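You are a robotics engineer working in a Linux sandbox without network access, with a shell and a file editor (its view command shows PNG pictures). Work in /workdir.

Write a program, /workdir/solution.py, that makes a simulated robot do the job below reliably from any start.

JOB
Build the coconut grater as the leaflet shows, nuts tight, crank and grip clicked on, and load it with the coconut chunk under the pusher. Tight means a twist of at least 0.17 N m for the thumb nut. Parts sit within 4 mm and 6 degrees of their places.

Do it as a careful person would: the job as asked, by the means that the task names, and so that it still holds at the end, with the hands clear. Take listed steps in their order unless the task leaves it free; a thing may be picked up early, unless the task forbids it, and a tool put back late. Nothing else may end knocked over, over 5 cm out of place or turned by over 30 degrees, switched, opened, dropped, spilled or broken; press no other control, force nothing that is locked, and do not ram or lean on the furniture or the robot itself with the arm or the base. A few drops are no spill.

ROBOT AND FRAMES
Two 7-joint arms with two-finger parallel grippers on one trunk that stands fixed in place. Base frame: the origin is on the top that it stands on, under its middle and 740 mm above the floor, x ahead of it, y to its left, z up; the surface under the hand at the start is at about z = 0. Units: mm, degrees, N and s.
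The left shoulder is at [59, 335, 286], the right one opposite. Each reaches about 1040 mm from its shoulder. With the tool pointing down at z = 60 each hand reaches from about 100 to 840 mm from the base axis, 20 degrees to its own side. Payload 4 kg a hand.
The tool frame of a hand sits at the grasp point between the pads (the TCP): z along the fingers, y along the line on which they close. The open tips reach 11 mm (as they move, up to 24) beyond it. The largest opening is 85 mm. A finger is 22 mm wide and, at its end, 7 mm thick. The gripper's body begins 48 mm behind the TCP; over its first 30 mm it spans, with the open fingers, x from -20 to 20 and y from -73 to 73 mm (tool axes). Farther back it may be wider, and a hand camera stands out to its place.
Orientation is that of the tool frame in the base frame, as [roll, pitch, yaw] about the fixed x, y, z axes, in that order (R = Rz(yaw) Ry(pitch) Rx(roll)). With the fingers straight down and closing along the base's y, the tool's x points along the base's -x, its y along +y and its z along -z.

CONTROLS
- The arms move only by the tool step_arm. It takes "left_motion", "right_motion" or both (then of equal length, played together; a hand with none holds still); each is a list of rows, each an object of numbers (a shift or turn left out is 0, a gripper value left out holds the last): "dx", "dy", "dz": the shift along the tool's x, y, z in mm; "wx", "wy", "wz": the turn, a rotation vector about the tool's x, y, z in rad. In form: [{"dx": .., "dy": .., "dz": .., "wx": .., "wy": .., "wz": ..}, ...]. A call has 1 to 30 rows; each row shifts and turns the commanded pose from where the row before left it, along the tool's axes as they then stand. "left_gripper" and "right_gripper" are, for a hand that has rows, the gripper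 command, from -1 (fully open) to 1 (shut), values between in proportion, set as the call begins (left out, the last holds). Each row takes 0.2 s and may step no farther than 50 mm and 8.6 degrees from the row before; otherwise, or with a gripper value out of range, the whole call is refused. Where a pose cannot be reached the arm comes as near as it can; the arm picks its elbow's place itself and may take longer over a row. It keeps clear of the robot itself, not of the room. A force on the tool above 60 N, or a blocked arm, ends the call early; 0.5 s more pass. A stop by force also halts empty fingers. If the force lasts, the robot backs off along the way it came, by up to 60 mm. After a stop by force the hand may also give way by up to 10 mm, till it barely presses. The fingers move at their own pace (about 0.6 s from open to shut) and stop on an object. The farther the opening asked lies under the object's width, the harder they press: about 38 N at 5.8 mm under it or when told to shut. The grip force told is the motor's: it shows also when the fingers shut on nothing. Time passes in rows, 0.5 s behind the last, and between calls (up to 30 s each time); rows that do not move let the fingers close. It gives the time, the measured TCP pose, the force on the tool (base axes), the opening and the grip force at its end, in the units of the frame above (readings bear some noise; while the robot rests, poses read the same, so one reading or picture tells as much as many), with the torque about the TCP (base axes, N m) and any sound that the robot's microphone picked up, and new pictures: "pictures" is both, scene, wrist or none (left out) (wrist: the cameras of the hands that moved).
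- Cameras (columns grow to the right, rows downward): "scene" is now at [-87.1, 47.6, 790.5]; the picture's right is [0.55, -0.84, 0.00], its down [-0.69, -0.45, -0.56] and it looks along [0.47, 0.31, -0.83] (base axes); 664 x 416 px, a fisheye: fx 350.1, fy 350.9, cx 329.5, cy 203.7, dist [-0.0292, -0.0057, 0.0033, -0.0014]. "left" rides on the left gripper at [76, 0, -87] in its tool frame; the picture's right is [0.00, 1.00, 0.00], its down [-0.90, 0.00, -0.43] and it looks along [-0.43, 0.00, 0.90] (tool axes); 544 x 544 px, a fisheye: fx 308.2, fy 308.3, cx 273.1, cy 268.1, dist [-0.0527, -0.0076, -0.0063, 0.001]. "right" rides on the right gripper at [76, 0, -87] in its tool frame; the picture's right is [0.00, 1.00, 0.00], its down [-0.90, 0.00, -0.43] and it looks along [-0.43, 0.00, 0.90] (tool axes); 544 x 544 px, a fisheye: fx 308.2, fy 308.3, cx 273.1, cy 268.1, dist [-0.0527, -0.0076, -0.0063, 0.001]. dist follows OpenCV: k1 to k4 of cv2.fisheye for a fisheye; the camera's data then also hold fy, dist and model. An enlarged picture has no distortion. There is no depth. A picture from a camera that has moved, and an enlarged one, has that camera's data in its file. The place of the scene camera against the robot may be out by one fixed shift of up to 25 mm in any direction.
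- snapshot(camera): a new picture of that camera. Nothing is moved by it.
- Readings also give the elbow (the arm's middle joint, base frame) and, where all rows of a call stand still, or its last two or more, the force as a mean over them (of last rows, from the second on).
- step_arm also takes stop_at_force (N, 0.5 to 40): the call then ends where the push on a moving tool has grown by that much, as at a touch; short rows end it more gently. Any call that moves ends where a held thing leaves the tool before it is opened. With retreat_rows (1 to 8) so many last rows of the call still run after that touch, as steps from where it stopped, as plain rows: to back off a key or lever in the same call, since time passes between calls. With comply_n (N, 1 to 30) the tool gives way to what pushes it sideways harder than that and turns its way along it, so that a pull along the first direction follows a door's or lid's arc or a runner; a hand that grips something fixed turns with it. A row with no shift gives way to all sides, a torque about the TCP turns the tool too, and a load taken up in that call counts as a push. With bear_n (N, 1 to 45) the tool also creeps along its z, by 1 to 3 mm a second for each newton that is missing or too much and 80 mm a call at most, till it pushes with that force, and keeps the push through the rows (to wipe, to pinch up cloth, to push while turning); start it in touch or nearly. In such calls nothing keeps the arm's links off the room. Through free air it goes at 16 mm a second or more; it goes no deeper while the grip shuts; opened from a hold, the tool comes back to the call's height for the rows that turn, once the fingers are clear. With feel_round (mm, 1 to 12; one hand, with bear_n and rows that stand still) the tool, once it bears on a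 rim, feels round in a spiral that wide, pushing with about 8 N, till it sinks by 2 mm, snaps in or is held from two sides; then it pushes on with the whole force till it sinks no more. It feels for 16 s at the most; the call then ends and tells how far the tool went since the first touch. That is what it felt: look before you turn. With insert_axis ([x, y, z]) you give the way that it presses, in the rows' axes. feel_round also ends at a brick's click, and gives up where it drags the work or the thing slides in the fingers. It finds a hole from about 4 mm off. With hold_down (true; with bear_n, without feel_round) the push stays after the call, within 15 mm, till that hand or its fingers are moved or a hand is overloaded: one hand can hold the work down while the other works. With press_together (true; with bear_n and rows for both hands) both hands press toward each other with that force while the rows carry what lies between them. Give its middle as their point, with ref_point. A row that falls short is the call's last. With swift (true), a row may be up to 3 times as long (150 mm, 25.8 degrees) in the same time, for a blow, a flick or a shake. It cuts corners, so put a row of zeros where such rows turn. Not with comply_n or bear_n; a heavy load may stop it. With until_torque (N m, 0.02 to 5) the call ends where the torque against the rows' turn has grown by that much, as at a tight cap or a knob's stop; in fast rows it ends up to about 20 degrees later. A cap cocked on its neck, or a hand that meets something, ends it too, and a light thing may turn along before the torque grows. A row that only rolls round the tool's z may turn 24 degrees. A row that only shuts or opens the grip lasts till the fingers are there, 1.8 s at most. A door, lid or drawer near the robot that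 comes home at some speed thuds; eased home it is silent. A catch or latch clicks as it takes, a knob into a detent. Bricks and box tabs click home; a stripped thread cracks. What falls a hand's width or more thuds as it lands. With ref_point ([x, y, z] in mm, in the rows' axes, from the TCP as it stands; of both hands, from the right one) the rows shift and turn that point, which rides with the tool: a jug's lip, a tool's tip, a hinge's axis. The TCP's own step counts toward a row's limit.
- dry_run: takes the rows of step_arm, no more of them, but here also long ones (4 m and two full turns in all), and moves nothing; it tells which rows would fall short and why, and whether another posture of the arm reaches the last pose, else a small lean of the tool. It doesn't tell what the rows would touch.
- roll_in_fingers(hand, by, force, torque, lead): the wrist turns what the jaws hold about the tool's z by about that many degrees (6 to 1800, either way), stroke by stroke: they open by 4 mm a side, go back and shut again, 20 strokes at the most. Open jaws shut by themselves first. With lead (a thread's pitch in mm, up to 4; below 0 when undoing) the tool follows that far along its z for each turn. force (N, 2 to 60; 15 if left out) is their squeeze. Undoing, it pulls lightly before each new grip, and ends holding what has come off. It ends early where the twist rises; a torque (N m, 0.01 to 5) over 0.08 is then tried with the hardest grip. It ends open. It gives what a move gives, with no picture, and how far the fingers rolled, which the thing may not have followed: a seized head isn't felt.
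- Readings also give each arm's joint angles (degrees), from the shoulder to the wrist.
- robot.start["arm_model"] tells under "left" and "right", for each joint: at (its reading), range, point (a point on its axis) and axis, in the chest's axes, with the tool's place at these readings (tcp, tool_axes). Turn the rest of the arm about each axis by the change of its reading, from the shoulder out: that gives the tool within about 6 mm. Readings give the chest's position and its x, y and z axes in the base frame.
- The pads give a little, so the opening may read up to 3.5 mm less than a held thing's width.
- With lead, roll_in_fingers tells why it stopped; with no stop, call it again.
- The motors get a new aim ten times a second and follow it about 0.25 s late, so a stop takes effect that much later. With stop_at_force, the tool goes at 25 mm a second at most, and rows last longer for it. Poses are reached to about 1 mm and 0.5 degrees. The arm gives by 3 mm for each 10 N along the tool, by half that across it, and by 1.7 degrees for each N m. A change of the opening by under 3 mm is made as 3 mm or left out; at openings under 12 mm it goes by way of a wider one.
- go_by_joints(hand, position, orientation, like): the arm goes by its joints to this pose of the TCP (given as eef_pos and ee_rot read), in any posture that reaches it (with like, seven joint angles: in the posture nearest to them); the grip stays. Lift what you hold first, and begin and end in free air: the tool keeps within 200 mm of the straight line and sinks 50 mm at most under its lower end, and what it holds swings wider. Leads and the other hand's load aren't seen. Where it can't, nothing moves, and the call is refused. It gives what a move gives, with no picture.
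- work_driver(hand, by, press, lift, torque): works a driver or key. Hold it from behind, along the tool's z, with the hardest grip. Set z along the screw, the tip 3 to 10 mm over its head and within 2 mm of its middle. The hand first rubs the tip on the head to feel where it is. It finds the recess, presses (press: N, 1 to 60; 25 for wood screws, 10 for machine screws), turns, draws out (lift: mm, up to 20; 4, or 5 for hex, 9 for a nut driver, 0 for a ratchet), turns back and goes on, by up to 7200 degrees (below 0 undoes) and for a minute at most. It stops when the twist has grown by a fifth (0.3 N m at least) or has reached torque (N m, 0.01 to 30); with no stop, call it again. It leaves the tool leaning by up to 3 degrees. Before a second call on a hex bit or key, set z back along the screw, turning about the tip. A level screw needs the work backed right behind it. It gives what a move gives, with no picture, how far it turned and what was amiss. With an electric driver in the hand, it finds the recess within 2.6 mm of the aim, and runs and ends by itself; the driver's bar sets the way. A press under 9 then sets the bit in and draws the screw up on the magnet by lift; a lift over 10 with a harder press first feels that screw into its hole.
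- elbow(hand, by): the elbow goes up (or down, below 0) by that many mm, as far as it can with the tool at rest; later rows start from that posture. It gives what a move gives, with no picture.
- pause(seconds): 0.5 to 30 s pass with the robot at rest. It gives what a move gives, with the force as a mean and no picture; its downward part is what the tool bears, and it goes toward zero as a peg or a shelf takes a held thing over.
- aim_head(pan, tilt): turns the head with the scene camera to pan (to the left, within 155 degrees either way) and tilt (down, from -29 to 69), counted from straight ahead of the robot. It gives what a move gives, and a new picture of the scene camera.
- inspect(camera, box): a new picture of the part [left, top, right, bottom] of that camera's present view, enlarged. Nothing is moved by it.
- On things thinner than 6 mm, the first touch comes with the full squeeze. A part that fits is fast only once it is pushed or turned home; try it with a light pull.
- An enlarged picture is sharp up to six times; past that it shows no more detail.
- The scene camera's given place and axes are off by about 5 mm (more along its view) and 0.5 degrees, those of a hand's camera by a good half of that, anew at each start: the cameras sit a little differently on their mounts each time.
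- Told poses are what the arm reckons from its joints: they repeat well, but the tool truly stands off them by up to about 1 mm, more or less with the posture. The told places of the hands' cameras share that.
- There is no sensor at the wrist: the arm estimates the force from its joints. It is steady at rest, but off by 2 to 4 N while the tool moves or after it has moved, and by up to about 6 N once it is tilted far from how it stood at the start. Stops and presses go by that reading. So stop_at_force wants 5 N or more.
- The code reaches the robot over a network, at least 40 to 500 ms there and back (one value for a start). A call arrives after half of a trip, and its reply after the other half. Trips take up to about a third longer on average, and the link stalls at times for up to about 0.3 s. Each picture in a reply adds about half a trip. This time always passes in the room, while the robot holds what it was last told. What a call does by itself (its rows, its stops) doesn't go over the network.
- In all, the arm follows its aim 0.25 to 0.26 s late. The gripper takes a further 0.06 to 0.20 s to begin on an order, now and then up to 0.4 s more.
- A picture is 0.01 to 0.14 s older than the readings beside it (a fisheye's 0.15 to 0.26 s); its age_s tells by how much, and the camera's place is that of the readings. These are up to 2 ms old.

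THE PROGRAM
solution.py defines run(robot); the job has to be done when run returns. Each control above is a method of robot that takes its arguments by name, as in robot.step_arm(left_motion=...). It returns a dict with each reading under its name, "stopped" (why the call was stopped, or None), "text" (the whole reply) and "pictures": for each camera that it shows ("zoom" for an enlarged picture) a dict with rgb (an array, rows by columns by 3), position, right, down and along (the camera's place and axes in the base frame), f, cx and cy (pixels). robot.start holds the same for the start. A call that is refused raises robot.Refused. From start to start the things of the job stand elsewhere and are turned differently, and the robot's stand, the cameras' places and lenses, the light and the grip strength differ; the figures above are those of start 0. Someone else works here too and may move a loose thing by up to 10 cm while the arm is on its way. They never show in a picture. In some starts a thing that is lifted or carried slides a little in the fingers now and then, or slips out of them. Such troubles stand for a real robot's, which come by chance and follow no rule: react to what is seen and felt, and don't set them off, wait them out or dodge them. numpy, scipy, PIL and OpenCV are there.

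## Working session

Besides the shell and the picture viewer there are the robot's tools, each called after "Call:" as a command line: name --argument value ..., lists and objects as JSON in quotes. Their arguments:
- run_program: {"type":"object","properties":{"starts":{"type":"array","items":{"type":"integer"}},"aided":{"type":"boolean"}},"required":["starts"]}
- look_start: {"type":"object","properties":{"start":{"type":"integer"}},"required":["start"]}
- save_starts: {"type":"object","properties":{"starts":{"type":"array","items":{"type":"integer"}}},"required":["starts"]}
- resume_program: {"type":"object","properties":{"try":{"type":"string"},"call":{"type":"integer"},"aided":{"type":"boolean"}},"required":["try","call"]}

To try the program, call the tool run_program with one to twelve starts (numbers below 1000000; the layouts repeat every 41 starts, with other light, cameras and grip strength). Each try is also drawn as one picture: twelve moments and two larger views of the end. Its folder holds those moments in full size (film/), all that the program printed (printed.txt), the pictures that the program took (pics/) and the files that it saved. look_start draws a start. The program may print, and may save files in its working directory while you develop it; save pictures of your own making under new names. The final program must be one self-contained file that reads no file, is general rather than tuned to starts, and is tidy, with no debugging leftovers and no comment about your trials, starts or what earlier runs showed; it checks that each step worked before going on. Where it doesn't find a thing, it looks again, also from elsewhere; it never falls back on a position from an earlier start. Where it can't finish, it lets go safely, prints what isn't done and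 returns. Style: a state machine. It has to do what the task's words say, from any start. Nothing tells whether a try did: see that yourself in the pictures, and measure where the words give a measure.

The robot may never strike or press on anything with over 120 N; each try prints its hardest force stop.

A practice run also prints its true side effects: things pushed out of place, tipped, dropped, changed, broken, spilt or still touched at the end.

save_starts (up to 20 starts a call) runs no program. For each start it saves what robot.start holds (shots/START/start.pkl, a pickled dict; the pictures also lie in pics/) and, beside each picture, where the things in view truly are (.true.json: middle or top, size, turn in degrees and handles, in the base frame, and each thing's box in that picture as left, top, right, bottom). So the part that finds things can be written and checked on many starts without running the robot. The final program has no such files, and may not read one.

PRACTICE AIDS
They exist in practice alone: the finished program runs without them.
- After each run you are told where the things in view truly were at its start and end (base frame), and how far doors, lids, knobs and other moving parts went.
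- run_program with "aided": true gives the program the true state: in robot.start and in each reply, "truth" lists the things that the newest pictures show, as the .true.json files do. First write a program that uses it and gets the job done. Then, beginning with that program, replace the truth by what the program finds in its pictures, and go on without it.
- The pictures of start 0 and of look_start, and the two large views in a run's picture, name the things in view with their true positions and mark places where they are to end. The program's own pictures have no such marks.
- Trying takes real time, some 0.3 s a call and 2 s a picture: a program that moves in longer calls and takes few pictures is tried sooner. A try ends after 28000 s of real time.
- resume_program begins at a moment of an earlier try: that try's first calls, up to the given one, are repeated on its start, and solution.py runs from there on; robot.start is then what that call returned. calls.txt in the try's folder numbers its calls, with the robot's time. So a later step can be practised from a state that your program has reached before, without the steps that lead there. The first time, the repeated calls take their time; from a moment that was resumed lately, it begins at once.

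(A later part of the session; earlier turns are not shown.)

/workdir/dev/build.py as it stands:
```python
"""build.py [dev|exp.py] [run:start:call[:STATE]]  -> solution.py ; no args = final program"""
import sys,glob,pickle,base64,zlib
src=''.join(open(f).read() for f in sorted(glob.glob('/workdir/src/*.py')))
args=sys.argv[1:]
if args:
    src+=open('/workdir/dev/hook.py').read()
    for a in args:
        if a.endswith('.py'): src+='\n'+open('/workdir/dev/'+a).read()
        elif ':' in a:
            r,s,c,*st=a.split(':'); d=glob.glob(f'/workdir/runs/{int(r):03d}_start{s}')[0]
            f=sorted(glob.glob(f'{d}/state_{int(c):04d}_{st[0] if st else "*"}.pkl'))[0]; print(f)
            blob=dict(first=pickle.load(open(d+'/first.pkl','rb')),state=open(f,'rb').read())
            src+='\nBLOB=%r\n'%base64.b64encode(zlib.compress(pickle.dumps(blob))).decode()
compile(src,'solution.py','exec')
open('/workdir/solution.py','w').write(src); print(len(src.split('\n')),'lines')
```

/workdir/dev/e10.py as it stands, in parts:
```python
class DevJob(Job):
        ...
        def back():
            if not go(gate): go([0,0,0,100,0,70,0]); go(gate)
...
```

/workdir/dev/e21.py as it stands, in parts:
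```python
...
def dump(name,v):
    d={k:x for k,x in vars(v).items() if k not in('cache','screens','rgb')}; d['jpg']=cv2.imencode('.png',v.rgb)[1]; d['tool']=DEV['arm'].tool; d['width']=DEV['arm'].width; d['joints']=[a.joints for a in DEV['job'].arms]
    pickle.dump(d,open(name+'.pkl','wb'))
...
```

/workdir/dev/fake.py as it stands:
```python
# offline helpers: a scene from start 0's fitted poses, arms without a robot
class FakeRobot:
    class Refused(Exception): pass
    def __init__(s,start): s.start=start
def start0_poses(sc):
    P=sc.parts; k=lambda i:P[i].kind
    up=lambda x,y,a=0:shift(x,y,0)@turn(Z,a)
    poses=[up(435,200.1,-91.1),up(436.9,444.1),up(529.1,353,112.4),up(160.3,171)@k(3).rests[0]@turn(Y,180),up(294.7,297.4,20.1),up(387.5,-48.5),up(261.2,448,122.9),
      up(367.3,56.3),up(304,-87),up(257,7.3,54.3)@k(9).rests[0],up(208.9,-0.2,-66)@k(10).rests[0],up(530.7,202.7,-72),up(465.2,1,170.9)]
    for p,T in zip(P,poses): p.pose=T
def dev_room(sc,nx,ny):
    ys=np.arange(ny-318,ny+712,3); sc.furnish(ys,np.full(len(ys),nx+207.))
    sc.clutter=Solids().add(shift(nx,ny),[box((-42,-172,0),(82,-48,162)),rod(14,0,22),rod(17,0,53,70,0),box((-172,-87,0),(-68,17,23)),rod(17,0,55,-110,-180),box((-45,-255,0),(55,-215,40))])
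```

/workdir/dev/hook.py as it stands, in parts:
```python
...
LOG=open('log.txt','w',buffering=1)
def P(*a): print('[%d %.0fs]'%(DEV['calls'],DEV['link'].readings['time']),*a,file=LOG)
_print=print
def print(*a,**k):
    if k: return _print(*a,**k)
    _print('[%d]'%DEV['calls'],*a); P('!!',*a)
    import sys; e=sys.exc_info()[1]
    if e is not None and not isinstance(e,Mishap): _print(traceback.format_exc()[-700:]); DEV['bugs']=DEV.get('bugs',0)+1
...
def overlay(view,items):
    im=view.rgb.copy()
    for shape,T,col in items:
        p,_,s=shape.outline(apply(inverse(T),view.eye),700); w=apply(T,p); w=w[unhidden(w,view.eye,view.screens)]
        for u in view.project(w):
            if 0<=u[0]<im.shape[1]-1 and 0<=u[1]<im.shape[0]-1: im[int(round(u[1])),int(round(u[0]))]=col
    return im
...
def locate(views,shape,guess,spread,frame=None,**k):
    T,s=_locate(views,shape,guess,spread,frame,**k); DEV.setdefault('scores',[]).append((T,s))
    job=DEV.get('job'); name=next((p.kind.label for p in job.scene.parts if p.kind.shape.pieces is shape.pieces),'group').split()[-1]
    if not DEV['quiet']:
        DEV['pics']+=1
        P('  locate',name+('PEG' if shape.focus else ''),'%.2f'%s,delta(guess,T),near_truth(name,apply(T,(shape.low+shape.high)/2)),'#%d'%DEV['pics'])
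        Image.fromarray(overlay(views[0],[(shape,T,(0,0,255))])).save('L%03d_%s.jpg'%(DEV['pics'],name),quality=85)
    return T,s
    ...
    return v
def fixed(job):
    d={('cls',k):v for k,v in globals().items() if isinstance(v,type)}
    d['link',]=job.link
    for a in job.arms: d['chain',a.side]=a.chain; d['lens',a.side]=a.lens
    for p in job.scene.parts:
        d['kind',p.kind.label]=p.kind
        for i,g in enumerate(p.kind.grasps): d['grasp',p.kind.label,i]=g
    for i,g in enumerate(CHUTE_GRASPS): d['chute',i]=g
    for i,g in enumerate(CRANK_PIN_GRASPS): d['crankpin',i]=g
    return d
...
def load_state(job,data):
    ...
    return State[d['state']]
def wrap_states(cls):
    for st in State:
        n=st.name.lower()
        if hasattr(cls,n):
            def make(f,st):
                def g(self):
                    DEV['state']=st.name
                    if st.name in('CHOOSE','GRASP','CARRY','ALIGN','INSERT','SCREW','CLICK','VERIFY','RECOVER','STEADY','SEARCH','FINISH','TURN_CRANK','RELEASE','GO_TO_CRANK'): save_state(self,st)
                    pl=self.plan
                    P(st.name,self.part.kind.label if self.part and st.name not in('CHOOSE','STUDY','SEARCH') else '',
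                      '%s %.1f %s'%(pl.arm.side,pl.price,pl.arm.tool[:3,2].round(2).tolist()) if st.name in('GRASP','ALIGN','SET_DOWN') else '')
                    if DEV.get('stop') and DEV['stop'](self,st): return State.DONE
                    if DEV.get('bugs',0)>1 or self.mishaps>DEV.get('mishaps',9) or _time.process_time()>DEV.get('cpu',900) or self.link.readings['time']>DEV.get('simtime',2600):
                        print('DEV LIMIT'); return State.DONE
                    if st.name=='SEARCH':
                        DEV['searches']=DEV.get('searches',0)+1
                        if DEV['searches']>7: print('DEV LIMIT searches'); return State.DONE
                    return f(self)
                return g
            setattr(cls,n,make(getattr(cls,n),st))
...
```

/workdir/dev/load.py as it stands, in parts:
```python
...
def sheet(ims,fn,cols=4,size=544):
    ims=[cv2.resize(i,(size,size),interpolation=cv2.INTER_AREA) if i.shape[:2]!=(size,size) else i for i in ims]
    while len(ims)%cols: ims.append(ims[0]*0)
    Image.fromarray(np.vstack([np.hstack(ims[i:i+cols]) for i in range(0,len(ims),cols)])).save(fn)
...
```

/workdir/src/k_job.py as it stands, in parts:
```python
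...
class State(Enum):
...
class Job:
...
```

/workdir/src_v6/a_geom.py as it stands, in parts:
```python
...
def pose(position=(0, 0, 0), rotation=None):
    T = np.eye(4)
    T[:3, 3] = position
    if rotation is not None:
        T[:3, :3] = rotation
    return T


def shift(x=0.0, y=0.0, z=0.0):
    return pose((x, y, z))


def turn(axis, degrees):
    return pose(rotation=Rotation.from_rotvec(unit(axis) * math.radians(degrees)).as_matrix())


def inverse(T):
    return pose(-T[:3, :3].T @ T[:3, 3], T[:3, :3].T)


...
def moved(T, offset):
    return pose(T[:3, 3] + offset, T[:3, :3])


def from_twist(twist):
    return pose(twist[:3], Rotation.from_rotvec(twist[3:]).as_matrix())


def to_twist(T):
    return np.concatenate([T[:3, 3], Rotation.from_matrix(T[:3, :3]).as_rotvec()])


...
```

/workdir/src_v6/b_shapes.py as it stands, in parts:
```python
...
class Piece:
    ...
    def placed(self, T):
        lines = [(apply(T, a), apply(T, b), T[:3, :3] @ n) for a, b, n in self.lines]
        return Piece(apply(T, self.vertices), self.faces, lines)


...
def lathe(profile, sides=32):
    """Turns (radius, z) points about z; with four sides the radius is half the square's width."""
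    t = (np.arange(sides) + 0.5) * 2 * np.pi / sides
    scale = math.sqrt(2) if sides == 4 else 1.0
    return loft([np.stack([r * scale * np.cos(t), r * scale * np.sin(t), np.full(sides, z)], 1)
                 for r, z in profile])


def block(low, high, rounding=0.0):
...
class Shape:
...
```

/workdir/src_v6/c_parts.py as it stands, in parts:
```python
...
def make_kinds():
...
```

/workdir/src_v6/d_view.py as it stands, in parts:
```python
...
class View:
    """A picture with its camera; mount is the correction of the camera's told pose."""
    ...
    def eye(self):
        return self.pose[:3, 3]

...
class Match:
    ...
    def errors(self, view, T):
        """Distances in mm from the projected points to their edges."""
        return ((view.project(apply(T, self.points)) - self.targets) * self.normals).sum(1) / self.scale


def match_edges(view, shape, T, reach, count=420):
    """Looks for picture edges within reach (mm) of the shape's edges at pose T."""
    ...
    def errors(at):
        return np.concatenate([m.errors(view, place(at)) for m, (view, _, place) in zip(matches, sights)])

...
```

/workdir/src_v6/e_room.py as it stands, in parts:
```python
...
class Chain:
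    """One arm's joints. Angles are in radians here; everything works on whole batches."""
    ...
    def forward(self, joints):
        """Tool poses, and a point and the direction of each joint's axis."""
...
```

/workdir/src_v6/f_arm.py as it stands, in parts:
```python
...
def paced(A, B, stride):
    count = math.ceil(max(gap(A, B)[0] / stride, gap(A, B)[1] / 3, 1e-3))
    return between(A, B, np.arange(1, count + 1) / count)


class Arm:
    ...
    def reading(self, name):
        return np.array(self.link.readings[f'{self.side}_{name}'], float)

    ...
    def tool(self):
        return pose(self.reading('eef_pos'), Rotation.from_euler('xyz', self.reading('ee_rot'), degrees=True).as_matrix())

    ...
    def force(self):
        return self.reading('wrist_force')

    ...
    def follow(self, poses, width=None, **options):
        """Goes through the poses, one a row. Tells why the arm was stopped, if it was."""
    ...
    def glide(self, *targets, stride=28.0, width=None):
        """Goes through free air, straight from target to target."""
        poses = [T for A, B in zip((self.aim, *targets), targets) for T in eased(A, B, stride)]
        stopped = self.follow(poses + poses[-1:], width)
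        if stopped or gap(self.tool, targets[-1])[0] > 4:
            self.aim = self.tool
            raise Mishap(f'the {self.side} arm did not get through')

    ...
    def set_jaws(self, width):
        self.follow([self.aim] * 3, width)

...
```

```bash
cd /workdir && cp -r src src_v7 && cat > dev/e24.py <<'E'
class DevJob(Job):
    def start(self):
        arm=self.arms[1]; data=[]
        T=arm.tool.copy(); T[:3,3]=(260,130,40)
        arm.set_jaws(0); arm.glide(moved(T,120*Z)); arm.glide(T)
        def rec(tag):
            tw=to_twist(inverse(arm.tool)@arm.aim); R=arm.tool[:3,:3]
            data.append((arm.aim,arm.tool,arm.force,arm.reading('wrist_torque'),arm.joints))
            _print(tag,'lag',tw[:3].round(1),np.degrees(tw[3:]).round(1),'F',(arm.force@R).round(1),'M',np.array2string(arm.reading('wrist_torque')@R,precision=2),arm.tool[:3,3])
        rec('free')
        for d in (10,14,17,20,23,26):
            A=moved(T,-d*Z); arm.follow(paced(arm.aim,A,2)+[A]*2); rec('down%d'%d)
            if arm.force[2]>35: break
        for ax in (X,-X,Y,-Y):
            for d in (3,6,9,12,0):
                B=moved(A,d*ax); arm.follow(paced(arm.aim,B,3)+[B]*2); rec('side %s %d'%(ax,d))
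        for ax in (X,Y):
            for d in (1.5,3,0):
                B=A@turn(ax,d); arm.follow(paced(arm.aim,B,3)+[B]*2); rec('turn %s %.1f'%(ax,d))
        arm.glide(T); rec('free')
        pickle.dump(data,open('comp.pkl','wb'))
        return State.DONE
E
python3 dev/build.py dev e24.py
```

```text
2899 lines
```

Call:
run_program --starts '[0]' --aided true

```text
start 0: the program ran to its end; ended at 53 s after 37 calls; force stops 0; side effects: none; picture: runs/046_start0/film.png
truly, at the start (base frame, mm): green grater base middle [435.0, 199.0, 23.0], turned -91.0 degrees; white catch bowl middle [437.0, 444.0, 21.0], turned -155.0 degrees; square post middle [529.0, 353.0, 51.0], turned 112.0 degrees; lock pin middle [160.0, 156.0, 9.0], turned 180.0 degrees; drum cradle middle [295.0, 297.0, 35.0], turned 20.0 degrees; grater drum middle [388.0, -48.0, 46.0], turned 17.0 degrees; feed hood middle [261.0, 448.0, 39.0], turned 123.0 degrees; coconut chunk middle [531.0, 202.0, 12.0], turned -72.0 degrees; wooden pusher middle [465.0, 2.0, 35.0], turned 171.0 degrees; thumb nut middle [304.0, -87.0, 12.0], turned -47.0 degrees; thumb nut middle [367.0, 57.0, 12.0], turned -145.0 degrees; grater crank middle [289.0, 26.0, 11.0], turned 54.0 degrees; crank grip middle [188.0, -9.0, 11.0], turned 24.0 degrees; brass top nut middle [380.0, -170.0, 11.0], turned -90.0 degrees; rusty cone middle [450.0, -170.0, 26.0], turned -90.0 degrees; scrap tin middle [260.0, -205.0, 11.0], turned -90.0 degrees
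truly, at the end (base frame, mm): green grater base middle [435.0, 199.0, 23.0], turned -91.0 degrees; white catch bowl middle [437.0, 444.0, 21.0], turned -155.0 degrees; square post middle [529.0, 353.0, 51.0], turned 112.0 degrees; lock pin middle [160.0, 156.0, 9.0], turned 180.0 degrees; drum cradle middle [295.0, 297.0, 35.0], turned 20.0 degrees; grater drum middle [388.0, -48.0, 46.0], turned 17.0 degrees; feed hood middle [261.0, 448.0, 39.0], turned 123.0 degrees; coconut chunk middle [531.0, 202.0, 12.0], turned -72.0 degrees; wooden pusher middle [465.0, 2.0, 35.0], turned 171.0 degrees; thumb nut middle [304.0, -87.0, 12.0], turned -47.0 degrees; thumb nut middle [367.0, 57.0, 12.0], turned -145.0 degrees; grater crank middle [289.0, 26.0, 11.0], turned 54.0 degrees; crank grip middle [188.0, -9.0, 11.0], turned 24.0 degrees; brass top nut middle [380.0, -170.0, 11.0], turned -90.0 degrees; scrap tin middle [260.0, -205.0, 11.0], turned -90.0 degrees; rusty cone middle [450.0, -170.0, 26.0], turned -90.0 degrees
8.9 -2.7  9.6] [ 0.5  0.6 -0.3] F [ -8.   -1.7 -14.9] M [-0.18 -0.24  0.05] [259.8 132.6  23.7]
side [-1. -0. -0.] 12 lag [ 8.8 -2.7  9.9] [ 0.5  0.6 -0.3] F [ -8.9  -1.9 -14.2] M [-0.18 -0.1   0.04] [256.7 132.6  24. ]
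side [-1. -0. -0.] 0 lag [-3.3 -2.8  9.9] [ 0.3 -0.1 -0. ] F [  7.   -2.8 -17.9] M [-0.17 -0.01  0.18] [256.7 132.8  23.9]
side [0. 1. 0.] 3 lag [-3.3  0.   9.9] [-0.1 -0.2  0.1] F [  8.4  -7.7 -20.1] M [-0.1  -0.04  0.15] [256.7 133.   23.9]
side [0. 1. 0.] 6 lag [-3.4  2.9  9.7] [-0.5 -0.2  0. ] F [  7.4 -12.4 -21.4] M [-0.03 -0.04  0.11] [256.6 133.2  23.7]
side [0. 1. 0.] 9 lag [-2.1  3.7  9.8] [-0.6 -0.2  0. ] F [  7.2 -13.2 -21.3] M [ 0.05 -0.07  0.13] [257.9 135.4  23.8]
side [0. 1. 0.] 12 lag [-1.2  4.2  9.8] [-0.6 -0.1 -0.1] F [  4.4 -14.  -22.1] M [0.11 0.04 0.1 ] [258.8 137.9  23.8]
side [0. 1. 0.] 0 lag [-1.  -7.4  9.4] [ 0.9  0.  -0. ] F [  3.3   3.4 -14.8] M [-0.29  0.03  0.14] [259.  137.3  23.5]
side [-0. -1. -0.] 3 lag [-1.  -9.   9.5] [1.2 0.1 0.2] F [  2.8   7.4 -13.9] M [-0.34 -0.01  0.11] [259.  135.8  23.7]
side [-0. -1. -0.] 6 lag [-0.2 -9.3  9.5] [1.3 0.1 0.2] F [  1.7   7.3 -13.1] M [-0.38  0.07  0.09] [259.8 133.1  23.7]
side [-0. -1. -0.] 9 lag [ 0.1 -9.   9.7] [1.3 0.1 0.1] F [  1.2   7.5 -12.8] M [-0.4   0.01  0.1 ] [260.1 129.8  23.9]
side [-0. -1. -0.] 12 lag [ 0.4 -8.8  9.5] [1.2 0.1 0.2] F [  1.2   8.  -13.7] M [-0.35  0.06  0.08] [260.4 126.6  23.7]
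side [-0. -1. -0.] 0 lag [0.4 3.  9.7] [-0.4  0.   0.1] F [  2.5 -11.  -21.8] M [ 0.03  0.05 -0.05] [260.4 127.1  23.7]
turn [1. 0. 0.] 1.5 lag [0.4 2.5 9.8] [-0.3  0.1 -0. ] F [  2.  -11.8 -22.1] M [-0.13  0.09 -0.  ] [260.4 127.8  23.9]
turn [1. 0. 0.] 3.0 lag [0.4 2.1 9.7] [-0.3  0.1 -0. ] F [  2.6 -10.6 -20. ] M [-0.08  0.06  0.04] [260.4 128.5  23.8]
turn [1. 0. 0.] 0.0 lag [0.3 2.8 9.7] [-0.4 -0.  -0. ] F [  2.6 -10.9 -21.4] M [0.1  0.02 0.03] [260.3 127.3  23.7]
turn [0. 1. 0.] 1.5 lag [0.6 2.7 9.9] [-0.5  0.4 -0.2] F [  3.1 -10.9 -21.8] M [ 0.05 -0.1   0.14] [260.8 127.4  23.9]
turn [0. 1. 0.] 3.0 lag [ 1.3  2.5 10.1] [-0.3  0.4 -0.3] F [  2.4 -11.8 -22.7] M [-0.03 -0.26  0.16] [261.7 127.5  24. ]
turn [0. 1. 0.] 0.0 lag [0.7 2.3 9.5] [-0.5  0.  -0. ] F [  2.8 -10.9 -21.3] M [0.01 0.01 0.1 ] [260.7 127.8  23.5]
free lag [-0.8 -0.4 -0.8] [-0.1  0.2  0.1] F [ 1.  -0.5  2.2] M [-0.1  -0.13  0.1 ] [259.2 130.4  39.2]
[36] Not done: catch bowl, post, lock pin, drum cradle, grater drum, feed hood, thumb nut, thumb nut, crank, crank grip, coconut chunk, pusher
```

```bash
cd /workdir && cat runs/046_start0/printed.txt | head -24 | cut -c1-170
```

```text
free lag [-0.9 -0.1 -0.8] [-0.1 -0.1  0.1] F [ 1.1 -0.1  0.6] M [-0.02 -0.21  0.03] [259.1 130.1  39.2]
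down10 lag [-0.5 -0.5 -0.1] [-0.1  0.   0.1] F [ 0.  -0.1 -1.4] M [-0.02 -0.04  0.05] [259.5 130.5  29.9]
down14 lag [-0.3 -0.7 -0.7] [-0.1  0.   0.1] F [-0.9 -1.3 -0.7] M [-0.22  0.11  0.08] [259.7 130.7  25.3]
down17 lag [-0.1 -0.3  0.9] [ 0.  -0.   0.1] F [ 1.3  0.4 -2.8] M [-0.13 -0.04  0.05] [259.9 130.3  23.9]
down20 lag [-0.1 -0.3  3.9] [ 0.  -0.   0.1] F [ 1.8 -2.3 -8.9] M [-0.08 -0.03  0.06] [259.9 130.3  23.9]
down23 lag [-0.1 -0.3  6.8] [ 0.  -0.   0.1] F [  2.6  -4.2 -14.8] M [-0.05 -0.    0.05] [259.9 130.3  23.8]
down26 lag [-0.1 -0.3  9.8] [ 0.  -0.   0.1] F [  3.4  -6.1 -20.6] M [0.02 0.01 0.07] [259.9 130.3  23.8]
side [1. 0. 0.] 3 lag [-3.  -0.3  9.8] [-0.  -0.1  0.1] F [  6.9  -5.7 -21.1] M [-0.01 -0.    0.12] [260.  130.3  23.8]
side [1. 0. 0.] 6 lag [-5.3 -0.9  9.6] [-0.1 -0.2  0.2] F [ 10.3  -7.  -22.2] M [ 0.01 -0.04  0.13] [260.7 130.9  23.6]
side [1. 0. 0.] 9 lag [-6.8 -1.5  9.7] [-0.  -0.3  0.3] F [ 11.   -4.8 -20.7] M [ 0.02 -0.02  0.15] [262.2 131.5  23.7]
side [1. 0. 0.] 12 lag [-6.7 -2.4  9.8] [ 0.1 -0.3  0.4] F [ 11.2  -5.8 -19.4] M [-0.27 -0.    0.16] [265.3 132.3  23.8]
side [1. 0. 0.] 0 lag [ 5.1 -2.3  9.9] [0.4 0.3 0. ] F [ -5.   -3.5 -15.8] M [-0.31  0.02  0.03] [265.1 132.2  23.9]
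side [-1. -0. -0.] 3 lag [ 8.1 -2.2  9.8] [ 0.4  0.5 -0.2] F [ -8.3  -3.8 -15.3] M [-0.32 -0.06  0.06] [265.  132.1  23.9]
side [-1. -0. -0.] 6 lag [ 8.7 -2.4  9.7] [ 0.5  0.6 -0.3] F [ -8.8  -2.9 -14.6] M [-0.34 -0.1   0.07] [262.6 132.3  23.8]
side [-1. -0. -0.] 9 lag [ 8.9 -2.7  9.6] [ 0.5  0.6 -0.3] F [ -8.   -1.7 -14.9] M [-0.18 -0.24  0.05] [259.8 132.6  23.7]
side [-1. -0. -0.] 12 lag [ 8.8 -2.7  9.9] [ 0.5  0.6 -0.3] F [ -8.9  -1.9 -14.2] M [-0.18 -0.1   0.04] [256.7 132.6  24. ]
side [-1. -0. -0.] 0 lag [-3.3 -2.8  9.9] [ 0.3 -0.1 -0. ] F [  7.   -2.8 -17.9] M [-0.17 -0.01  0.18] [256.7 132.8  23.9]
side [0. 1. 0.] 3 lag [-3.3  0.   9.9] [-0.1 -0.2  0.1] F [  8.4  -7.7 -20.1] M [-0.1  -0.04  0.15] [256.7 133.   23.9]
side [0. 1. 0.] 6 lag [-3.4  2.9  9.7] [-0.5 -0.2  0. ] F [  7.4 -12.4 -21.4] M [-0.03 -0.04  0.11] [256.6 133.2  23.7]
side [0. 1. 0.] 9 lag [-2.1  3.7  9.8] [-0.6 -0.2  0. ] F [  7.2 -13.2 -21.3] M [ 0.05 -0.07  0.13] [257.9 135.4  23.8]
side [0. 1. 0.] 12 lag [-1.2  4.2  9.8] [-0.6 -0.1 -0.1] F [  4.4 -14.  -22.1] M [0.11 0.04 0.1 ] [258.8 137.9  23.8]
side [0. 1. 0.] 0 lag [-1.  -7.4  9.4] [ 0.9  0.  -0. ] F [  3.3   3.4 -14.8] M [-0.29  0.03  0.14] [259.  137.3  23.5]
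side [-0. -1. -0.] 3 lag [-1.  -9.   9.5] [1.2 0.1 0.2] F [  2.8   7.4 -13.9] M [-0.34 -0.01  0.11] [259.  135.8  23.7]
side [-0. -1. -0.] 6 lag [-0.2 -9.3  9.5] [1.3 0.1 0.2] F [  1.7   7.3 -13.1] M [-0.38  0.07  0.09] [259.8 133.1  23.7]
```

```bash
cd /workdir && cat > dev/t34.py <<'E'
exec(open('/workdir/dev/load.py').read())
from scipy.optimize import nnls
first=pickle.load(open('runs/046_start0/first.pkl','rb')); ch=Chain(first,'right')
data=pickle.load(open('runs/046_start0/comp.pkl','rb'))
A=[];b=[]
def jac(ch,q):
    T,p,a=ch.forward(q[None]); return np.concatenate([np.cross(a[0],T[0,:3,3]-p[0]),a[0]],1).T
W=np.array([1,1,1,300,300,300.])
for aim,tool,F,M,q in data:
    J=jac(ch,q); tau=J.T@np.concatenate([F,0*M*1000])
    d=np.concatenate([(tool-aim)[:3,3],Rotation.from_matrix(tool[:3,:3]@aim[:3,:3].T).as_rotvec()])
    A.append(J*tau*W[:,None]); b.append(d*W)
A=np.concatenate(A);b=np.concatenate(b)
c,r=nnls(A,b); print('stiffness Nm/rad',1e-3/np.maximum(c,1e-12), 'rms',r/np.sqrt(len(b)))
res=(A@c-b).reshape(-1,6); print(res.std(0), b.reshape(-1,6).std(0)); print(np.degrees(data[6][4]))
for g in ([[0,1,2,3],[4,5,6]],[[0,1],[2,3],[4,5,6]],[[0,1,2,3,4,5,6]]):
    B=np.stack([A[:,k].sum(1) for k in g],1); c,r=nnls(B,b); print(g,1e-3/c,r/np.sqrt(len(b)))
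E
python3 dev/t34.py
```

```text
stiffness Nm/rad [6.38e+02 4.49e+02 1.18e+03 1.00e+09 2.61e+02 1.64e+02 1.00e+09] rms 0.8866221320925548
[0.46 0.66 0.71 0.84 1.07 0.5 ] [3.81 3.62 3.64 2.84 1.29 0.87]
[ 65.8  46.2  -0.9  94.6   1.   39.2 112.8]
[[0, 1, 2, 3], [4, 5, 6]] [626.72 299.78] 1.6263845846545113
[[0, 1], [2, 3], [4, 5, 6]] [447.07    inf 165.97] 0.907822925627124
[[0, 1, 2, 3, 4, 5, 6]] [610.54] 1.811446550105496/workdir/dev/t34.py:17: RuntimeWarning: divide by zero encountered in divide
  B=np.stack([A[:,k].sum(1) for k in g],1); c,r=nnls(B,b); print(g,1e-3/c,r/np.sqrt(len(b)))
```

```bash
cd /workdir && cat dev/t33.py | head -40; ls runs/045_start5/pics | head; cat runs/045_start5/pics/0572_zoom.json 2>/dev/null || cat runs/045_start5/pics/572_zoom.json; cat src/h2_survey.py | sed -n 1,225p
```

```text
exec(open('/workdir/dev/load.py').read()); exec(open('/workdir/dev/fake.py').read())
import re,collections
link=Link(FakeRobot(pickle.load(open('shots/13/start.pkl','rb')))); arm=Arm(link,'right'); left=Arm(link,'left')
D=pickle.load(open('runs/042_start13/dry.pkl','rb'))
print(collections.Counter(re.sub(r'[-\d.]+','#',d['text'])[:130] for d in D).most_common(8))
for name,sl in(('left shoulder',slice(0,220)),('pole',slice(220,420)),('own',slice(420,500))):
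    rows=[]
    for d in D[sl]:
        hs=hand_spheres(d['width']); tools,pts,_=arm.chain.forward(d['qs']); links=arm.chain.link_spheres(pts)
        h=STAND.clearance(placed(hs,tools),hs[:,3],200); l=STAND.clearance(links,arm.chain.radii,200)
        m=re.search(r'short by ([\d.]+)',d['text'])
        rows.append((h[-1],l[-1],min(h.min(),l.min()),'body' in d['text'],'no clear posture' in d['text'],'short' in d['text']))
    R=np.array(rows,float); print(name)
    for lo in range(-12,56,6):
        k=(R[:,2]>=lo)&(R[:,2]<lo+6); kh=k&(R[:,0]<R[:,1]); kl=k&~kh
        print(' ',lo,'hand n%d body%d none%d short%d'%(kh.sum(),*R[kh,3:].sum(0)),'| links n%d body%d none%d short%d'%(kl.sum(),*R[kl,3:].sum(0)))
print()
out=[]
for d in D[:220]+D[420:]:
    hs=hand_spheres(d['width']); c=placed(hs,d['B'][None])[0]
    r=np.minimum(np.hypot(c[:,0]-60,c[:,1]-330),np.hypot(c[:,0]-60,c[:,1]+330))-hs[:,3]+np.maximum(c[:,2]-340,0); k=r.argmin()
    m=re.search(r'short by ([\d.]+)',d['text'])
    if r[k]<66 or 'no clear' in d['text']: out.append((round(c[k,2]),round(r[k]),hs[k,:3].round().astype(int).tolist(),m.group(1) if m and 'no clear' in d['text'] else 'ok'))
print(sorted(out))
000_left.json
000_left.png
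000_right.json
000_right.png
000_scene.json
000_scene.png
008_zoom.json
008_zoom.png
009_zoom.json
009_zoom.png
{"position": [351.6, -7.3, 440.1], "right": [1.0, 0.0015, -0.0041], "down": [0.0028, -0.946, 0.3241], "along": [-0.0034, -0.3241, -0.946], "f": 1470.6, "cx": 176.5, "cy": 246.8, "age_s": 0.231}# ----------------------------------------------------------------------------
# Reading the table from wide pictures: its edges, and what stands on it.
# ----------------------------------------------------------------------------

CELL = 3.0
PLATE = 16.0
GRID = np.stack(np.meshgrid(np.arange(-45, 780, CELL), np.arange(-720, 780, CELL), [0.0], indexing='ij'), -1)[:, :, 0]


def disc(radius):
    return cv2.getStructuringElement(cv2.MORPH_ELLIPSE, (2 * round(radius) + 1,) * 2)


def shadow(view, bodies):
    """The pixels that convex bodies, each given by its corners, cover."""
    mask = np.zeros(view.rgb.shape[:2], np.uint8)
    for corners in bodies:
        cv2.fillConvexPoly(mask, cv2.convexHull(np.clip(view.project(corners), -2000, 2000).round().astype(np.int32)), 1)
    return mask


class Overview:
    """A wide picture, sorted into wood, sharp edges, other colours, and what cannot be seen."""

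    def __init__(self, view, robot):
        self.view = view
        robot = [body for body in robot if ((body - view.eye) @ view.pose[:3, 2] > 20).all()]
        blind = cv2.dilate(shadow(view, view.screens), disc(9)) | cv2.dilate(shadow(view, robot), disc(3))
        columns, rows = np.meshgrid(*(np.arange(n) for n in view.size))
        self.seen = (blind == 0) & (np.hypot(columns - view.centre[0], rows - view.centre[1]) < 0.85 * view.focal[0])
        tone = view.smooth(0.9)
        light, red, yellow = tone.transpose(2, 0, 1)
        brownish = self.seen & (red > 12) & (yellow > 22)
        wood = np.median(tone[brownish if brownish.any() else self.seen], 0)
        self.wooden = self.seen & (yellow > 0.68 * wood[2]) & (np.abs(red - wood[1]) < 25) & (light > wood[0] - 75)
        self.foreign = self.seen & ((yellow < 0.32 * wood[2]) | (red < wood[1] - 35))
        gx, gy = (cv2.Sobel(tone, cv2.CV_32F, *order, scale=0.25) for order in ((1, 0), (0, 1)))
        slope = np.sqrt((gx ** 2 + gy ** 2).sum(2)) * self.seen
        self.edginess = slope / max(np.median(slope[self.wooden]), 2.2)

    def at(self, image, points):
        """The image's values where these points appear, and zero beyond its border."""
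        pixels = self.view.project(points).round().astype(int)
        u, v = np.moveaxis(np.clip(pixels, 0, self.view.size - 1), -1, 0)
        return image[v, u] * self.view.shows(pixels)

    def things(self, area, known=()):
        """Numbers the patches of the grid at which the picture shows something other than the known bodies."""
        unknown = cv2.dilate(shadow(self.view, known), disc(4)) == 0
        edginess = self.at(self.edginess * unknown, GRID) * area
        mask = (edginess > 2.9) | (self.at(self.foreign & unknown, GRID) & area)
        mask = binary_fill_holes(cv2.morphologyEx(mask.astype(np.uint8), cv2.MORPH_CLOSE, disc(2)))
        count, labels = cv2.connectedComponents(cv2.morphologyEx(mask.astype(np.uint8), cv2.MORPH_OPEN, disc(1)))
        return labels * (np.bincount(labels[edginess > 4], minlength=count) >= 7)[labels]

    def blobs(self, area, known):
        """The table points of each unknown thing, the largest first."""
        labels = self.things(area, known)
        return sorted((GRID[labels == k] for k in np.unique(labels) if k), key=len, reverse=True)


def table_edges(overviews):
    """The ys from the table's right edge to its left, and for each the x at which the leaflets stand."""
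    xs, ys = GRID[:, 0, 0], GRID[0, :, 1]
    seen, wooden = (np.array([o.at(getattr(o, layer), GRID) for o in overviews]) for layer in ('seen', 'wooden'))
    top = cv2.morphologyEx(wooden.any(0).astype(np.uint8), cv2.MORPH_OPEN, disc(2))
    _, labels, stats, _ = cv2.connectedComponentsWithStats(top)
    top = labels == 1 + stats[1:, cv2.CC_STAT_AREA].argmax()
    agreed = top & (wooden == seen).all(0)
    columns = np.flatnonzero(agreed[xs < 540].sum(0) > 20)
    columns = np.arange(columns[0], columns[-1] + 1)
    fronts = median_filter((top * xs[:, None]).max(0)[columns], 71, mode='reflect')
    return ys[columns], np.minimum(fronts, np.median(fronts) + 30)


def heights(overviews, area):
    """For every third grid point, how high something may stand there and yet hide no bare wood in any picture."""
    levels = np.arange(4, 200, 12)
    points = GRID[::3, ::3, None] + levels[:, None] * Z
    bare, covered = np.zeros((2, *points.shape[:3]), int)
    for overview in overviews:
        eye = overview.view.eye
        things = cv2.dilate((overview.things(area) > 0).astype(np.uint8), disc(1)) > 0
        beyond = eye + (points - eye) * eye[2] / (eye[2] - points[..., 2:])
        i, j = np.moveaxis(np.clip(np.round((beyond - GRID[0, 0])[..., :2] / CELL), 0, np.subtract(area.shape, 1)), -1, 0).astype(int)
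        bare += (overview.at(overview.wooden, GRID) & ~things)[i, j]
        covered += things[i, j]
    solid = 4 * bare <= covered
    return np.cumprod(solid, 2).sum(2) * 12.0 * (covered[..., 0] >= 2)


def boxes_round(height):
    """A few boxes that hold all that a map of heights shows."""
    cells = GRID[::3, ::3]
    found = []
    for floor, ceiling in ((0, 40), (40, 90), (90, np.inf)):
        count, labels = cv2.connectedComponents(binary_opening(height > floor, np.ones((2, 2))).astype(np.uint8), connectivity=4)
        for k in range(1, count):
            points = cells[labels == k]
            top = min(np.percentile(height[labels == k], 90) + 4, ceiling)
            found.append(box(points.min(0) + (-8, -8, floor), points.max(0) + (8, 8, top)))
    return found


# ----------------------------------------------------------------------------
# Telling which part an enlarged picture shows, and how it lies.
# ----------------------------------------------------------------------------

@dataclass(eq=False)
class Sighting:
    """A part as seen; a merit of one is as good a match as can be expected.

    share: how much of the blob it accounts for. rivals: poses on other sides that match nearly as well.
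    """
    kind: Kind
    pose: np.ndarray
    merit: float = 0.0
    share: float = 0.0
    rivals: list = field(default_factory=list)

    @property
    def middle(self):
        return apply(self.pose, self.kind.shape.middle)

    def clashes(self, other):
        """Tells whether the two would stand in one another."""
        balls = cover(self.kind.solids, self.pose)
        return Solids().add(other.pose, other.kind.solids).clearance(balls[None, :, :3], 0.4 * balls[:, 3])[0] < 0


def looks(view, colour, points):
    """Tells which of the points may have that colour."""
    light, red, yellow = view.sample(view.project(points), 0.9).T
    light = light - np.median(view.smooth(0.9)[::8, ::8, 0])
    pale = (red > -8) & (red < 24) & (yellow < 28) & (light > -45)
    return {'green': red < -8, 'white': pale, 'steel': pale,
            'brass': ((yellow > 45) & (light > -70)) | (pale & (light > 25)),
            'wood': (red > 12) & (red < 48) & (yellow > 26) & (yellow < 60) & (light > -60),
            'brown': (red > 25) & (yellow < 50)}[colour]


def merit_of(view, kind, T, score):
    """Joins the match of a part's edges with that of its colours."""
    points = kind.shape.skin(apply(inverse(T), view.eye))
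    points = points[view.shows(view.project(apply(T, points))) & unhidden(apply(T, points), view.eye, view.screens)]
    if len(points) < 40:
        return 0.0
    right = np.zeros(len(points), bool)
    for colour, start in kind.paints:
        right = np.where(points[:, 2] >= start, looks(view, colour, apply(T, points)), right)
    return score / kind.par * min(right.mean() / (0.25 if colour == 'steel' else 0.45), 1)


def on_table(kind, T, slack, turn_slack):
    """The spread for locate of a part that lies on the table."""
    return slack, slack, 0.5, 0, 0, 0 if kind.turned and abs(T[2, 2]) > 0.99 else turn_slack


def plate_blobs(view, base, known):
    """The points of the base's plate at which a picture shows something that is neither green nor one of the known bodies."""
    points = apply(base, np.stack(np.meshgrid(np.arange(-90, 91, CELL), np.arange(-54, 55, CELL), [PLATE]), -1)[:, :, 0])
    hidden = cv2.dilate(shadow(view, known) | shadow(view, view.screens), disc(3 * view.scale(base[:3, 3])))
    u, v = np.moveaxis(np.clip(view.project(points).round().astype(int), 0, view.size - 1), -1, 0)
    odd = view.shows(view.project(points)) & (hidden[v, u] == 0) & ~looks(view, 'green', points.reshape(-1, 3)).reshape(u.shape)
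    count, labels = cv2.connectedComponents(binary_opening(odd, np.ones((2, 2))).astype(np.uint8))
    return [points[labels == k] for k in range(1, count) if (labels == k).sum() >= 12]


def placements(view, kind, rest, blob):
    """The best few poses of a kind of part, resting that way, to account for a blob."""
    shape, floor = kind.shape, blob[0, 2]
    pitch = 2 * CELL if shape.radius > 60 else CELL
    around = np.concatenate([blob, *(blob + 9 * level(a) for a in range(0, 360, 60))])
    cells = np.unique(np.round(around / pitch), axis=0) * pitch
    spots = view.eye + (cells - view.eye) * (1 - apply(rest, shape.middle)[2] / (view.eye[2] - floor))
    spots[:, 2] = floor
    spots = np.roll(spots[np.linalg.norm(spots - spots.mean(0), axis=1).argsort()], len(spots) // 2, 0)
    lever = np.linalg.norm(apply(rest, shape.corners)[:, :2], axis=1).max()
    period = 360 / len(kind.symmetries) if abs(rest[2, 2]) > 0.99 else 360
    count = 1 if kind.turned and period < 360 else math.ceil(math.radians(period) * lever / (1.3 * pitch))
    best, chosen = [], []
    for yaw in np.arange(count) * period / count:
        poses = np.tile(turn(Z, yaw) @ rest, (len(spots), 1, 1))
        poses[:, :3, 3] += spots
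        merit = scan(view, shape, poses, 0.6 * pitch, 110)
        best.append((merit.max(), poses[merit.argmax()]))
    best.sort(key=lambda entry: -entry[0])
    for merit, T in best:
        if len(chosen) < 3 and merit > 0.85 * best[0][0] and all(gap(T, other)[1] > 25 for other in chosen):
            chosen.append(T)
    return chosen, 0.7 * pitch, math.degrees(0.7 * pitch / lever)


def recognise(view, blob, wanted):
    """The sighting that best accounts for a blob, from pairs of a kind and a way to rest."""
    blob = blob[view.shows(view.project(blob))]
    sightings = []
    for kind, rest in wanted if len(blob) else ():
        corners = apply(rest, kind.shape.corners)[:, :2]
        coloured = sum(looks(view, colour, blob).sum() for colour, _ in kind.paints) * CELL ** 2
        if coloured < 0.1 * ConvexHull(corners).volume or np.ptp(blob, axis=0).max() < 0.4 * np.ptp(corners, axis=0).max():
            continue
        poses, slack, turn_slack = placements(view, kind, rest, blob)
        tried = []
        for T in poses:
            T, score = locate([view], kind.shape, T, on_table(kind, T, slack, turn_slack), seeds=2)
            covered = cv2.dilate(shadow(view, [apply(T, kind.shape.corners)]), disc(6 * view.scale(T[:3, 3])))
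            share = covered[tuple(view.project(blob).astype(int).T[::-1])].mean()
            tried.append(Sighting(kind, T, merit_of(view, kind, T, score) * min(0.6 + 1.3 * share, 1), share))
        sightings += sorted(tried, key=lambda s: s.merit)[-1:]
    best = max(sightings, key=lambda s: s.merit + 0.1 * s.share + 0.001 * s.kind.shape.radius, default=None)
    if best:
        best.rivals = [s.pose for s in sightings if s is not best and s.kind is best.kind and s.merit > best.merit - 0.2]
    return best


def preference(view, shape, A, B):
    """By how many mm of edge the picture speaks for pose A and against pose B."""
    matches = [match_edges(view, shape, T, 0.8, 900) for T in (A, B)]
    pixels = [view.project(apply(T, m.points)) for T, m in zip((A, B), matches)]
    apart = np.linalg.norm(pixels[0][:, None] - pixels[1], axis=2) / matches[0].scale
    votes = [((m.weights - 0.45) * (apart.min(1 - k) > 1.6)).sum() for k, m in enumerate(matches)]
    return votes[0] - votes[1]
```

```bash
cd /workdir && cat > dev/states.py <<'E'
exec(open('/workdir/dev/load.py').read()); exec(open('/workdir/dev/fake.py').read())
import zlib,io,re
_h=open('/workdir/dev/hook.py').read()
DEV={}
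exec(_h[_h.index('def fixed(job)'):_h.index('def wrap_states')])
_jobs={}
def job_at(fn):
    d=os.path.dirname(fn)
    if d not in _jobs: _jobs[d]=Job(FakeRobot(pickle.load(open(d+'/first.pkl','rb'))))
    job=_jobs[d]; load_state(job,open(fn,'rb').read()); job.link.readings.update(DEV['readings']); return job
def zoom(d,call,arm):
    j=json.load(open(f'{d}/pics/{call:03d}_zoom.json')); j['rgb']=np.array(Image.open(f'{d}/pics/{call:03d}_zoom.png').convert('RGB'))
    v=View(j,arm.mount); return v
def zooms(d,lo,hi): return [c for c in range(lo,hi+1) if os.path.exists(f'{d}/pics/{c:03d}_zoom.json')]
def call_of(fn): return int(os.path.basename(fn).split('_')[1])
E
cat > dev/t35.py <<'E'
exec(open('/workdir/dev/states.py').read())
K=make_kinds(); items=[]
for fn in sorted(glob.glob('runs/045_start*/state_*_GRASP.pkl')):
    job=job_at(fn)
    if job.part.kind.label!='crank': continue
    d=os.path.dirname(fn); c=call_of(fn); T=job.part.pose
    for z in zooms(d,c+1,c+4):
        v=zoom(d,z,job.arm); T,s=locate([v],K['crank'].shape,T,(4,4,1,2,2,5))
        if s>0.5: items.append((v,T,s,d,z))
print(len(items))
pickle.dump([({k:x for k,x in vars(v).items() if k!='cache'},T,s,d,z) for v,T,s,d,z in items],open('dev/crankviews.pkl','wb'))
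E
OMP_NUM_THREADS=1 python3 dev/t35.py
cat > dev/t36.py <<'E'
exec(open('/workdir/dev/load.py').read())
items=[]
for vv,T,s,d,z in pickle.load(open('dev/crankviews.pkl','rb')):
    v=View.__new__(View); vars(v).update(vv); v.cache={}; items.append([v,T,s,d,z])
D=dict(px=70,pr=4,pl=31.4,pc=1.5,ae=78,aw=8,a0=0.2,a1=8.2,hr=12.1,hl=17.4,hc=1.2)
def mk(D):
    g=lambda k:D[k]
    return Shape([lathe([(0, 12), (6.2, 12), (6.2, 1.3), (7.8, 0), (g('hr'), 0), (g('hr'), g('hl')-g('hc')), (g('hr')-g('hc'), g('hl')), (0, g('hl'))]),
        block((9, -g('aw'), g('a0')), (g('ae'), g('aw'), g('a1')), 1.2),
        lathe([(0, g('a1')), (g('pr'), g('a1')), (g('pr'), g('pl')-g('pc')), (g('pr')-g('pc'), g('pl')), (0, g('pl'))], 20).placed(shift(g('px')))])
def carry(S,S2,pts):
    a,b=S.ends[:,0],S.ends[:,1]; t=np.clip(((pts[:,None]-a)*(b-a)).sum(2)/np.maximum(S.lengths**2,1e-9),0,1)
    dist=np.linalg.norm(a+t[...,None]*(b-a)-pts[:,None],axis=2); k=dist.argmin(1); t=t[np.arange(len(pts)),k][:,None]
    return k,t
for reach in (3,2.5,2,1.5,1.2,1,0.8,0.8):
    S=mk(D); Sd={k:mk({**D,k:D[k]+0.01}) for k in D}; n=len(D); H=np.eye(n)/1.0; g=np.zeros(n); back=[]; sc=[]
    for it in items:
        v,T=it[:2]; m=match_edges(v,S,T,reach,700); e=m.errors(v,T); p0=m.points; k,t=carry(S,None,p0)
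        Jp=np.stack([(m.errors(v,pose(T[:3,3])@from_twist(tw)@inverse(pose(T[:3,3]))@T)-e)/tw.sum() for tw in np.diag([.01]*3+[1e-4]*3)],1)
        Jd=[]
        for key,s in Sd.items():
            if s.ends.shape!=S.ends.shape: Jd.append(0*e); continue
            m.points=s.ends[k,0]+t*(s.ends[k,1]-s.ends[k,0]); Jd.append((m.errors(v,T)-e)/0.01)
        Jd=np.stack(Jd,1); w=m.weights/(1+(e/(0.35*reach))**2)**2/max(0.25*reach,0.3)**2*0.3
        A=Jp.T@(Jp*w[:,None])+np.diag(1/np.array([3,3,0.15,.02,.02,.05])**2); B=Jp.T@(Jd*w[:,None]); gp=Jp.T@(w*e)
        H+=Jd.T@(Jd*w[:,None])-B.T@np.linalg.solve(A,B); g+=Jd.T@(w*e)-B.T@np.linalg.solve(A,gp); back.append((A,B,gp)); sc.append((m.weights*(abs(e)<.5)).mean())
    x=-np.linalg.solve(H,g)
    for key,dx in zip(D,x): D[key]+=dx
    for it,(A,B,gp) in zip(items,back):
        c=pose(it[1][:3,3]); it[1]=c@from_twist(-np.linalg.solve(A,gp+B@x))@inverse(c)@it[1]
    print(reach,{k:round(float(v),2) for k,v in D.items()},'%.2f'%np.mean(sc))
sheet([overlay(it[0],[(mk(D),it[1])],2) for it in items[1:12:2]],'pics/a.jpg',3,520)
E
OMP_NUM_THREADS=1 python3 dev/t36.py
```

```text
0
3 {'px': 70.0, 'pr': 4.0, 'pl': 31.4, 'pc': 1.5, 'ae': 78.0, 'aw': 8.0, 'a0': 0.2, 'a1': 8.2, 'hr': 12.1, 'hl': 17.4, 'hc': 1.2} nan
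2.5 {'px': 70.0, 'pr': 4.0, 'pl': 31.4, 'pc': 1.5, 'ae': 78.0, 'aw': 8.0, 'a0': 0.2, 'a1': 8.2, 'hr': 12.1, 'hl': 17.4, 'hc': 1.2} nan
2 {'px': 70.0, 'pr': 4.0, 'pl': 31.4, 'pc': 1.5, 'ae': 78.0, 'aw': 8.0, 'a0': 0.2, 'a1': 8.2, 'hr': 12.1, 'hl': 17.4, 'hc': 1.2} nan
1.5 {'px': 70.0, 'pr': 4.0, 'pl': 31.4, 'pc': 1.5, 'ae': 78.0, 'aw': 8.0, 'a0': 0.2, 'a1': 8.2, 'hr': 12.1, 'hl': 17.4, 'hc': 1.2} nan
1.2 {'px': 70.0, 'pr': 4.0, 'pl': 31.4, 'pc': 1.5, 'ae': 78.0, 'aw': 8.0, 'a0': 0.2, 'a1': 8.2, 'hr': 12.1, 'hl': 17.4, 'hc': 1.2} nan
1 {'px': 70.0, 'pr': 4.0, 'pl': 31.4, 'pc': 1.5, 'ae': 78.0, 'aw': 8.0, 'a0': 0.2, 'a1': 8.2, 'hr': 12.1, 'hl': 17.4, 'hc': 1.2} nan
0.8 {'px': 70.0, 'pr': 4.0, 'pl': 31.4, 'pc': 1.5, 'ae': 78.0, 'aw': 8.0, 'a0': 0.2, 'a1': 8.2, 'hr': 12.1, 'hl': 17.4, 'hc': 1.2} nan
0.8 {'px': 70.0, 'pr': 4.0, 'pl': 31.4, 'pc': 1.5, 'ae': 78.0, 'aw': 8.0, 'a0': 0.2, 'a1': 8.2, 'hr': 12.1, 'hl': 17.4, 'hc': 1.2} nan
numpy/_core/fromnumeric.py:3860: RuntimeWarning: Mean of empty slice.
  return _methods._mean(a, axis=axis, dtype=dtype,
numpy/_core/_methods.py:144: RuntimeWarning: invalid value encountered in scalar divide
  ret = ret.dtype.type(ret / rcount)
Traceback (most recent call last):
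  File "/workdir/dev/t36.py", line 32, in <module>
    sheet([overlay(it[0],[(mk(D),it[1])],2) for it in items[1:12:2]],'pics/a.jpg',3,520)
    ~~~~~^^^^^^^^^^^^^^^^^^^^^^^^^^^^^^^^^^^^^^^^^^^^^^^^^^^^^^^^^^^^^^^^^^^^^^^^^^^^^^^
  File "<string>", line 15, in sheet
ValueError: need at least one array to concatenate
```

```bash
cd /workdir && ls runs/045_start5/state_*GRASP* | tr '\n' ' '; ls runs/045_start5/pics | tr '\n' ' ' | cut -c1-1500; python3 - <<'E'
exec(open('/workdir/dev/states.py').read())
for fn in sorted(glob.glob('runs/045_start5/state_*_GRASP.pkl')):
    job=job_at(fn); print(job.part.kind.label,call_of(fn),zooms('runs/045_start5',call_of(fn)+1,call_of(fn)+4))
E
```

```text
runs/045_start5/state_0091_GRASP.pkl runs/045_start5/state_0113_GRASP.pkl runs/045_start5/state_0139_GRASP.pkl runs/045_start5/state_0176_GRASP.pkl runs/045_start5/state_0202_GRASP.pkl runs/045_start5/state_0228_GRASP.pkl runs/045_start5/state_0253_GRASP.pkl runs/045_start5/state_0369_GRASP.pkl runs/045_start5/state_0487_GRASP.pkl runs/045_start5/state_0505_GRASP.pkl runs/045_start5/state_0527_GRASP.pkl runs/045_start5/state_0570_GRASP.pkl runs/045_start5/state_0594_GRASP.pkl runs/045_start5/state_0614_GRASP.pkl runs/045_start5/state_0637_GRASP.pkl runs/045_start5/state_0752_GRASP.pkl 000_left.json 000_left.png 000_right.json 000_right.png 000_scene.json 000_scene.png 008_zoom.json 008_zoom.png 009_zoom.json 009_zoom.png 010_left.json 010_left.png 011_right.json 011_right.png 015_left.json 015_left.png 016_zoom.json 016_zoom.png 017_zoom.json 017_zoom.png 019_zoom.json 019_zoom.png 021_zoom.json 021_zoom.png 022_zoom.json 022_zoom.png 026_left.json 026_left.png 027_zoom.json 027_zoom.png 028_zoom.json 028_zoom.png 030_zoom.json 030_zoom.png 032_zoom.json 032_zoom.png 033_zoom.json 033_zoom.png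 035_zoom.json 035_zoom.png 036_zoom.json 036_zoom.png 039_left.json 039_left.png 040_zoom.json 040_zoom.png 041_zoom.json 041_zoom.png 043_zoom.json 043_zoom.png 044_zoom.json 044_zoom.png 045_zoom.json 045_zoom.png 047_zoom.json 047_zoom.png 048_zoom.json 048_zoom.png 049_zoom.json 049_zoom.png 053_left.json 053_left.png 054_zoom.json 054_zoom.png 055_zoom.json 055_zoom.png 058_left.json 058_left.png 059_zoom.json 059_zoom.png 060_zoom.json 060_zoom.png 062_zoom.json 062_zoom.png 064_left.json 064_left.png 065_zoom.json 065_zoom.png 066_zoom.json 066_zoom.png 068_zoom.json 068_zoom.png 070_zoom.json 070_zoom.png 071_zoom.json 071_zoom.png 076_right.json 076_right.png 077_zoom.json 077_zoom.png 078_zoom.json 078_zoom.png 080_zoom.json 080_zoom.png 081_zoom.json 081_zoom.png 083_zoom.json 083_zoom.png 087_right.json 087_right.png 088_zoom.json 088_zoom.png 089_zoom.json 089_zoom.png 091_zoom.json 091_zoom.png 092_zoom.json 092_zoom.png 094_zoom.json 094_zoom.png 097_z
catch bowl 91 [92, 94]
post 113 []
lock pin 139 [140, 143]
drum cradle 176 [179]
grater drum 202 [206]
feed hood 228 []
thumb nut 253 []
thumb nut 369 []
crank 487 []
crank 505 []
crank 527 [531]
crank grip 570 [572, 573]
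crank grip 594 [595, 597, 598]
crank grip 614 [618]
crank grip 637 []
coconut chunk 752 [754, 755]
```

```bash
cd /workdir && sed -n '1,14p;90,99p;485,494p' runs/045_start5/calls.txt | cut -c1-150; wc -l runs/045_start5/calls.txt; ls runs/045_start5/pics | tail -3; grep -c inspect runs/045_start5/calls.txt; ls runs/045_start5/pics/*zoom.png | wc -l
```

```text
1 4.8 s go_by_joints
2 9.5 s go_by_joints
3 12.9 s go_by_joints
4 16.2 s go_by_joints
5 18.6 s go_by_joints
6 18.7 s inspect
7 19.0 s inspect
8 19.3 s snapshot
9 19.5 s snapshot
10 24.1 s go_by_joints
11 28.3 s go_by_joints
12 28.4 s snapshot
13 28.7 s inspect
14 38.9 s inspect
90 312.4 s go_by_joints
91 315.6 s go_by_joints
92 317.4 s step_arm
93 317.5 s inspect
94 319.5 s step_arm
95 319.6 s inspect
96 322.2 s step_arm
97 323.8 s step_arm
98 325.8 s step_arm
99 328.0 s step_arm
485 1030.0 s go_by_joints
486 1032.4 s go_by_joints
487 1034.9 s go_by_joints
488 1036.3 s step_arm
489 1036.4 s inspect
490 1038.4 s step_arm
491 1038.5 s inspect
492 1041.1 s step_arm
493 1042.7 s step_arm
494 1044.9 s step_arm
930 runs/045_start5/calls.txt
987_zoom.png
990_scene.json
990_scene.png
233
233
```

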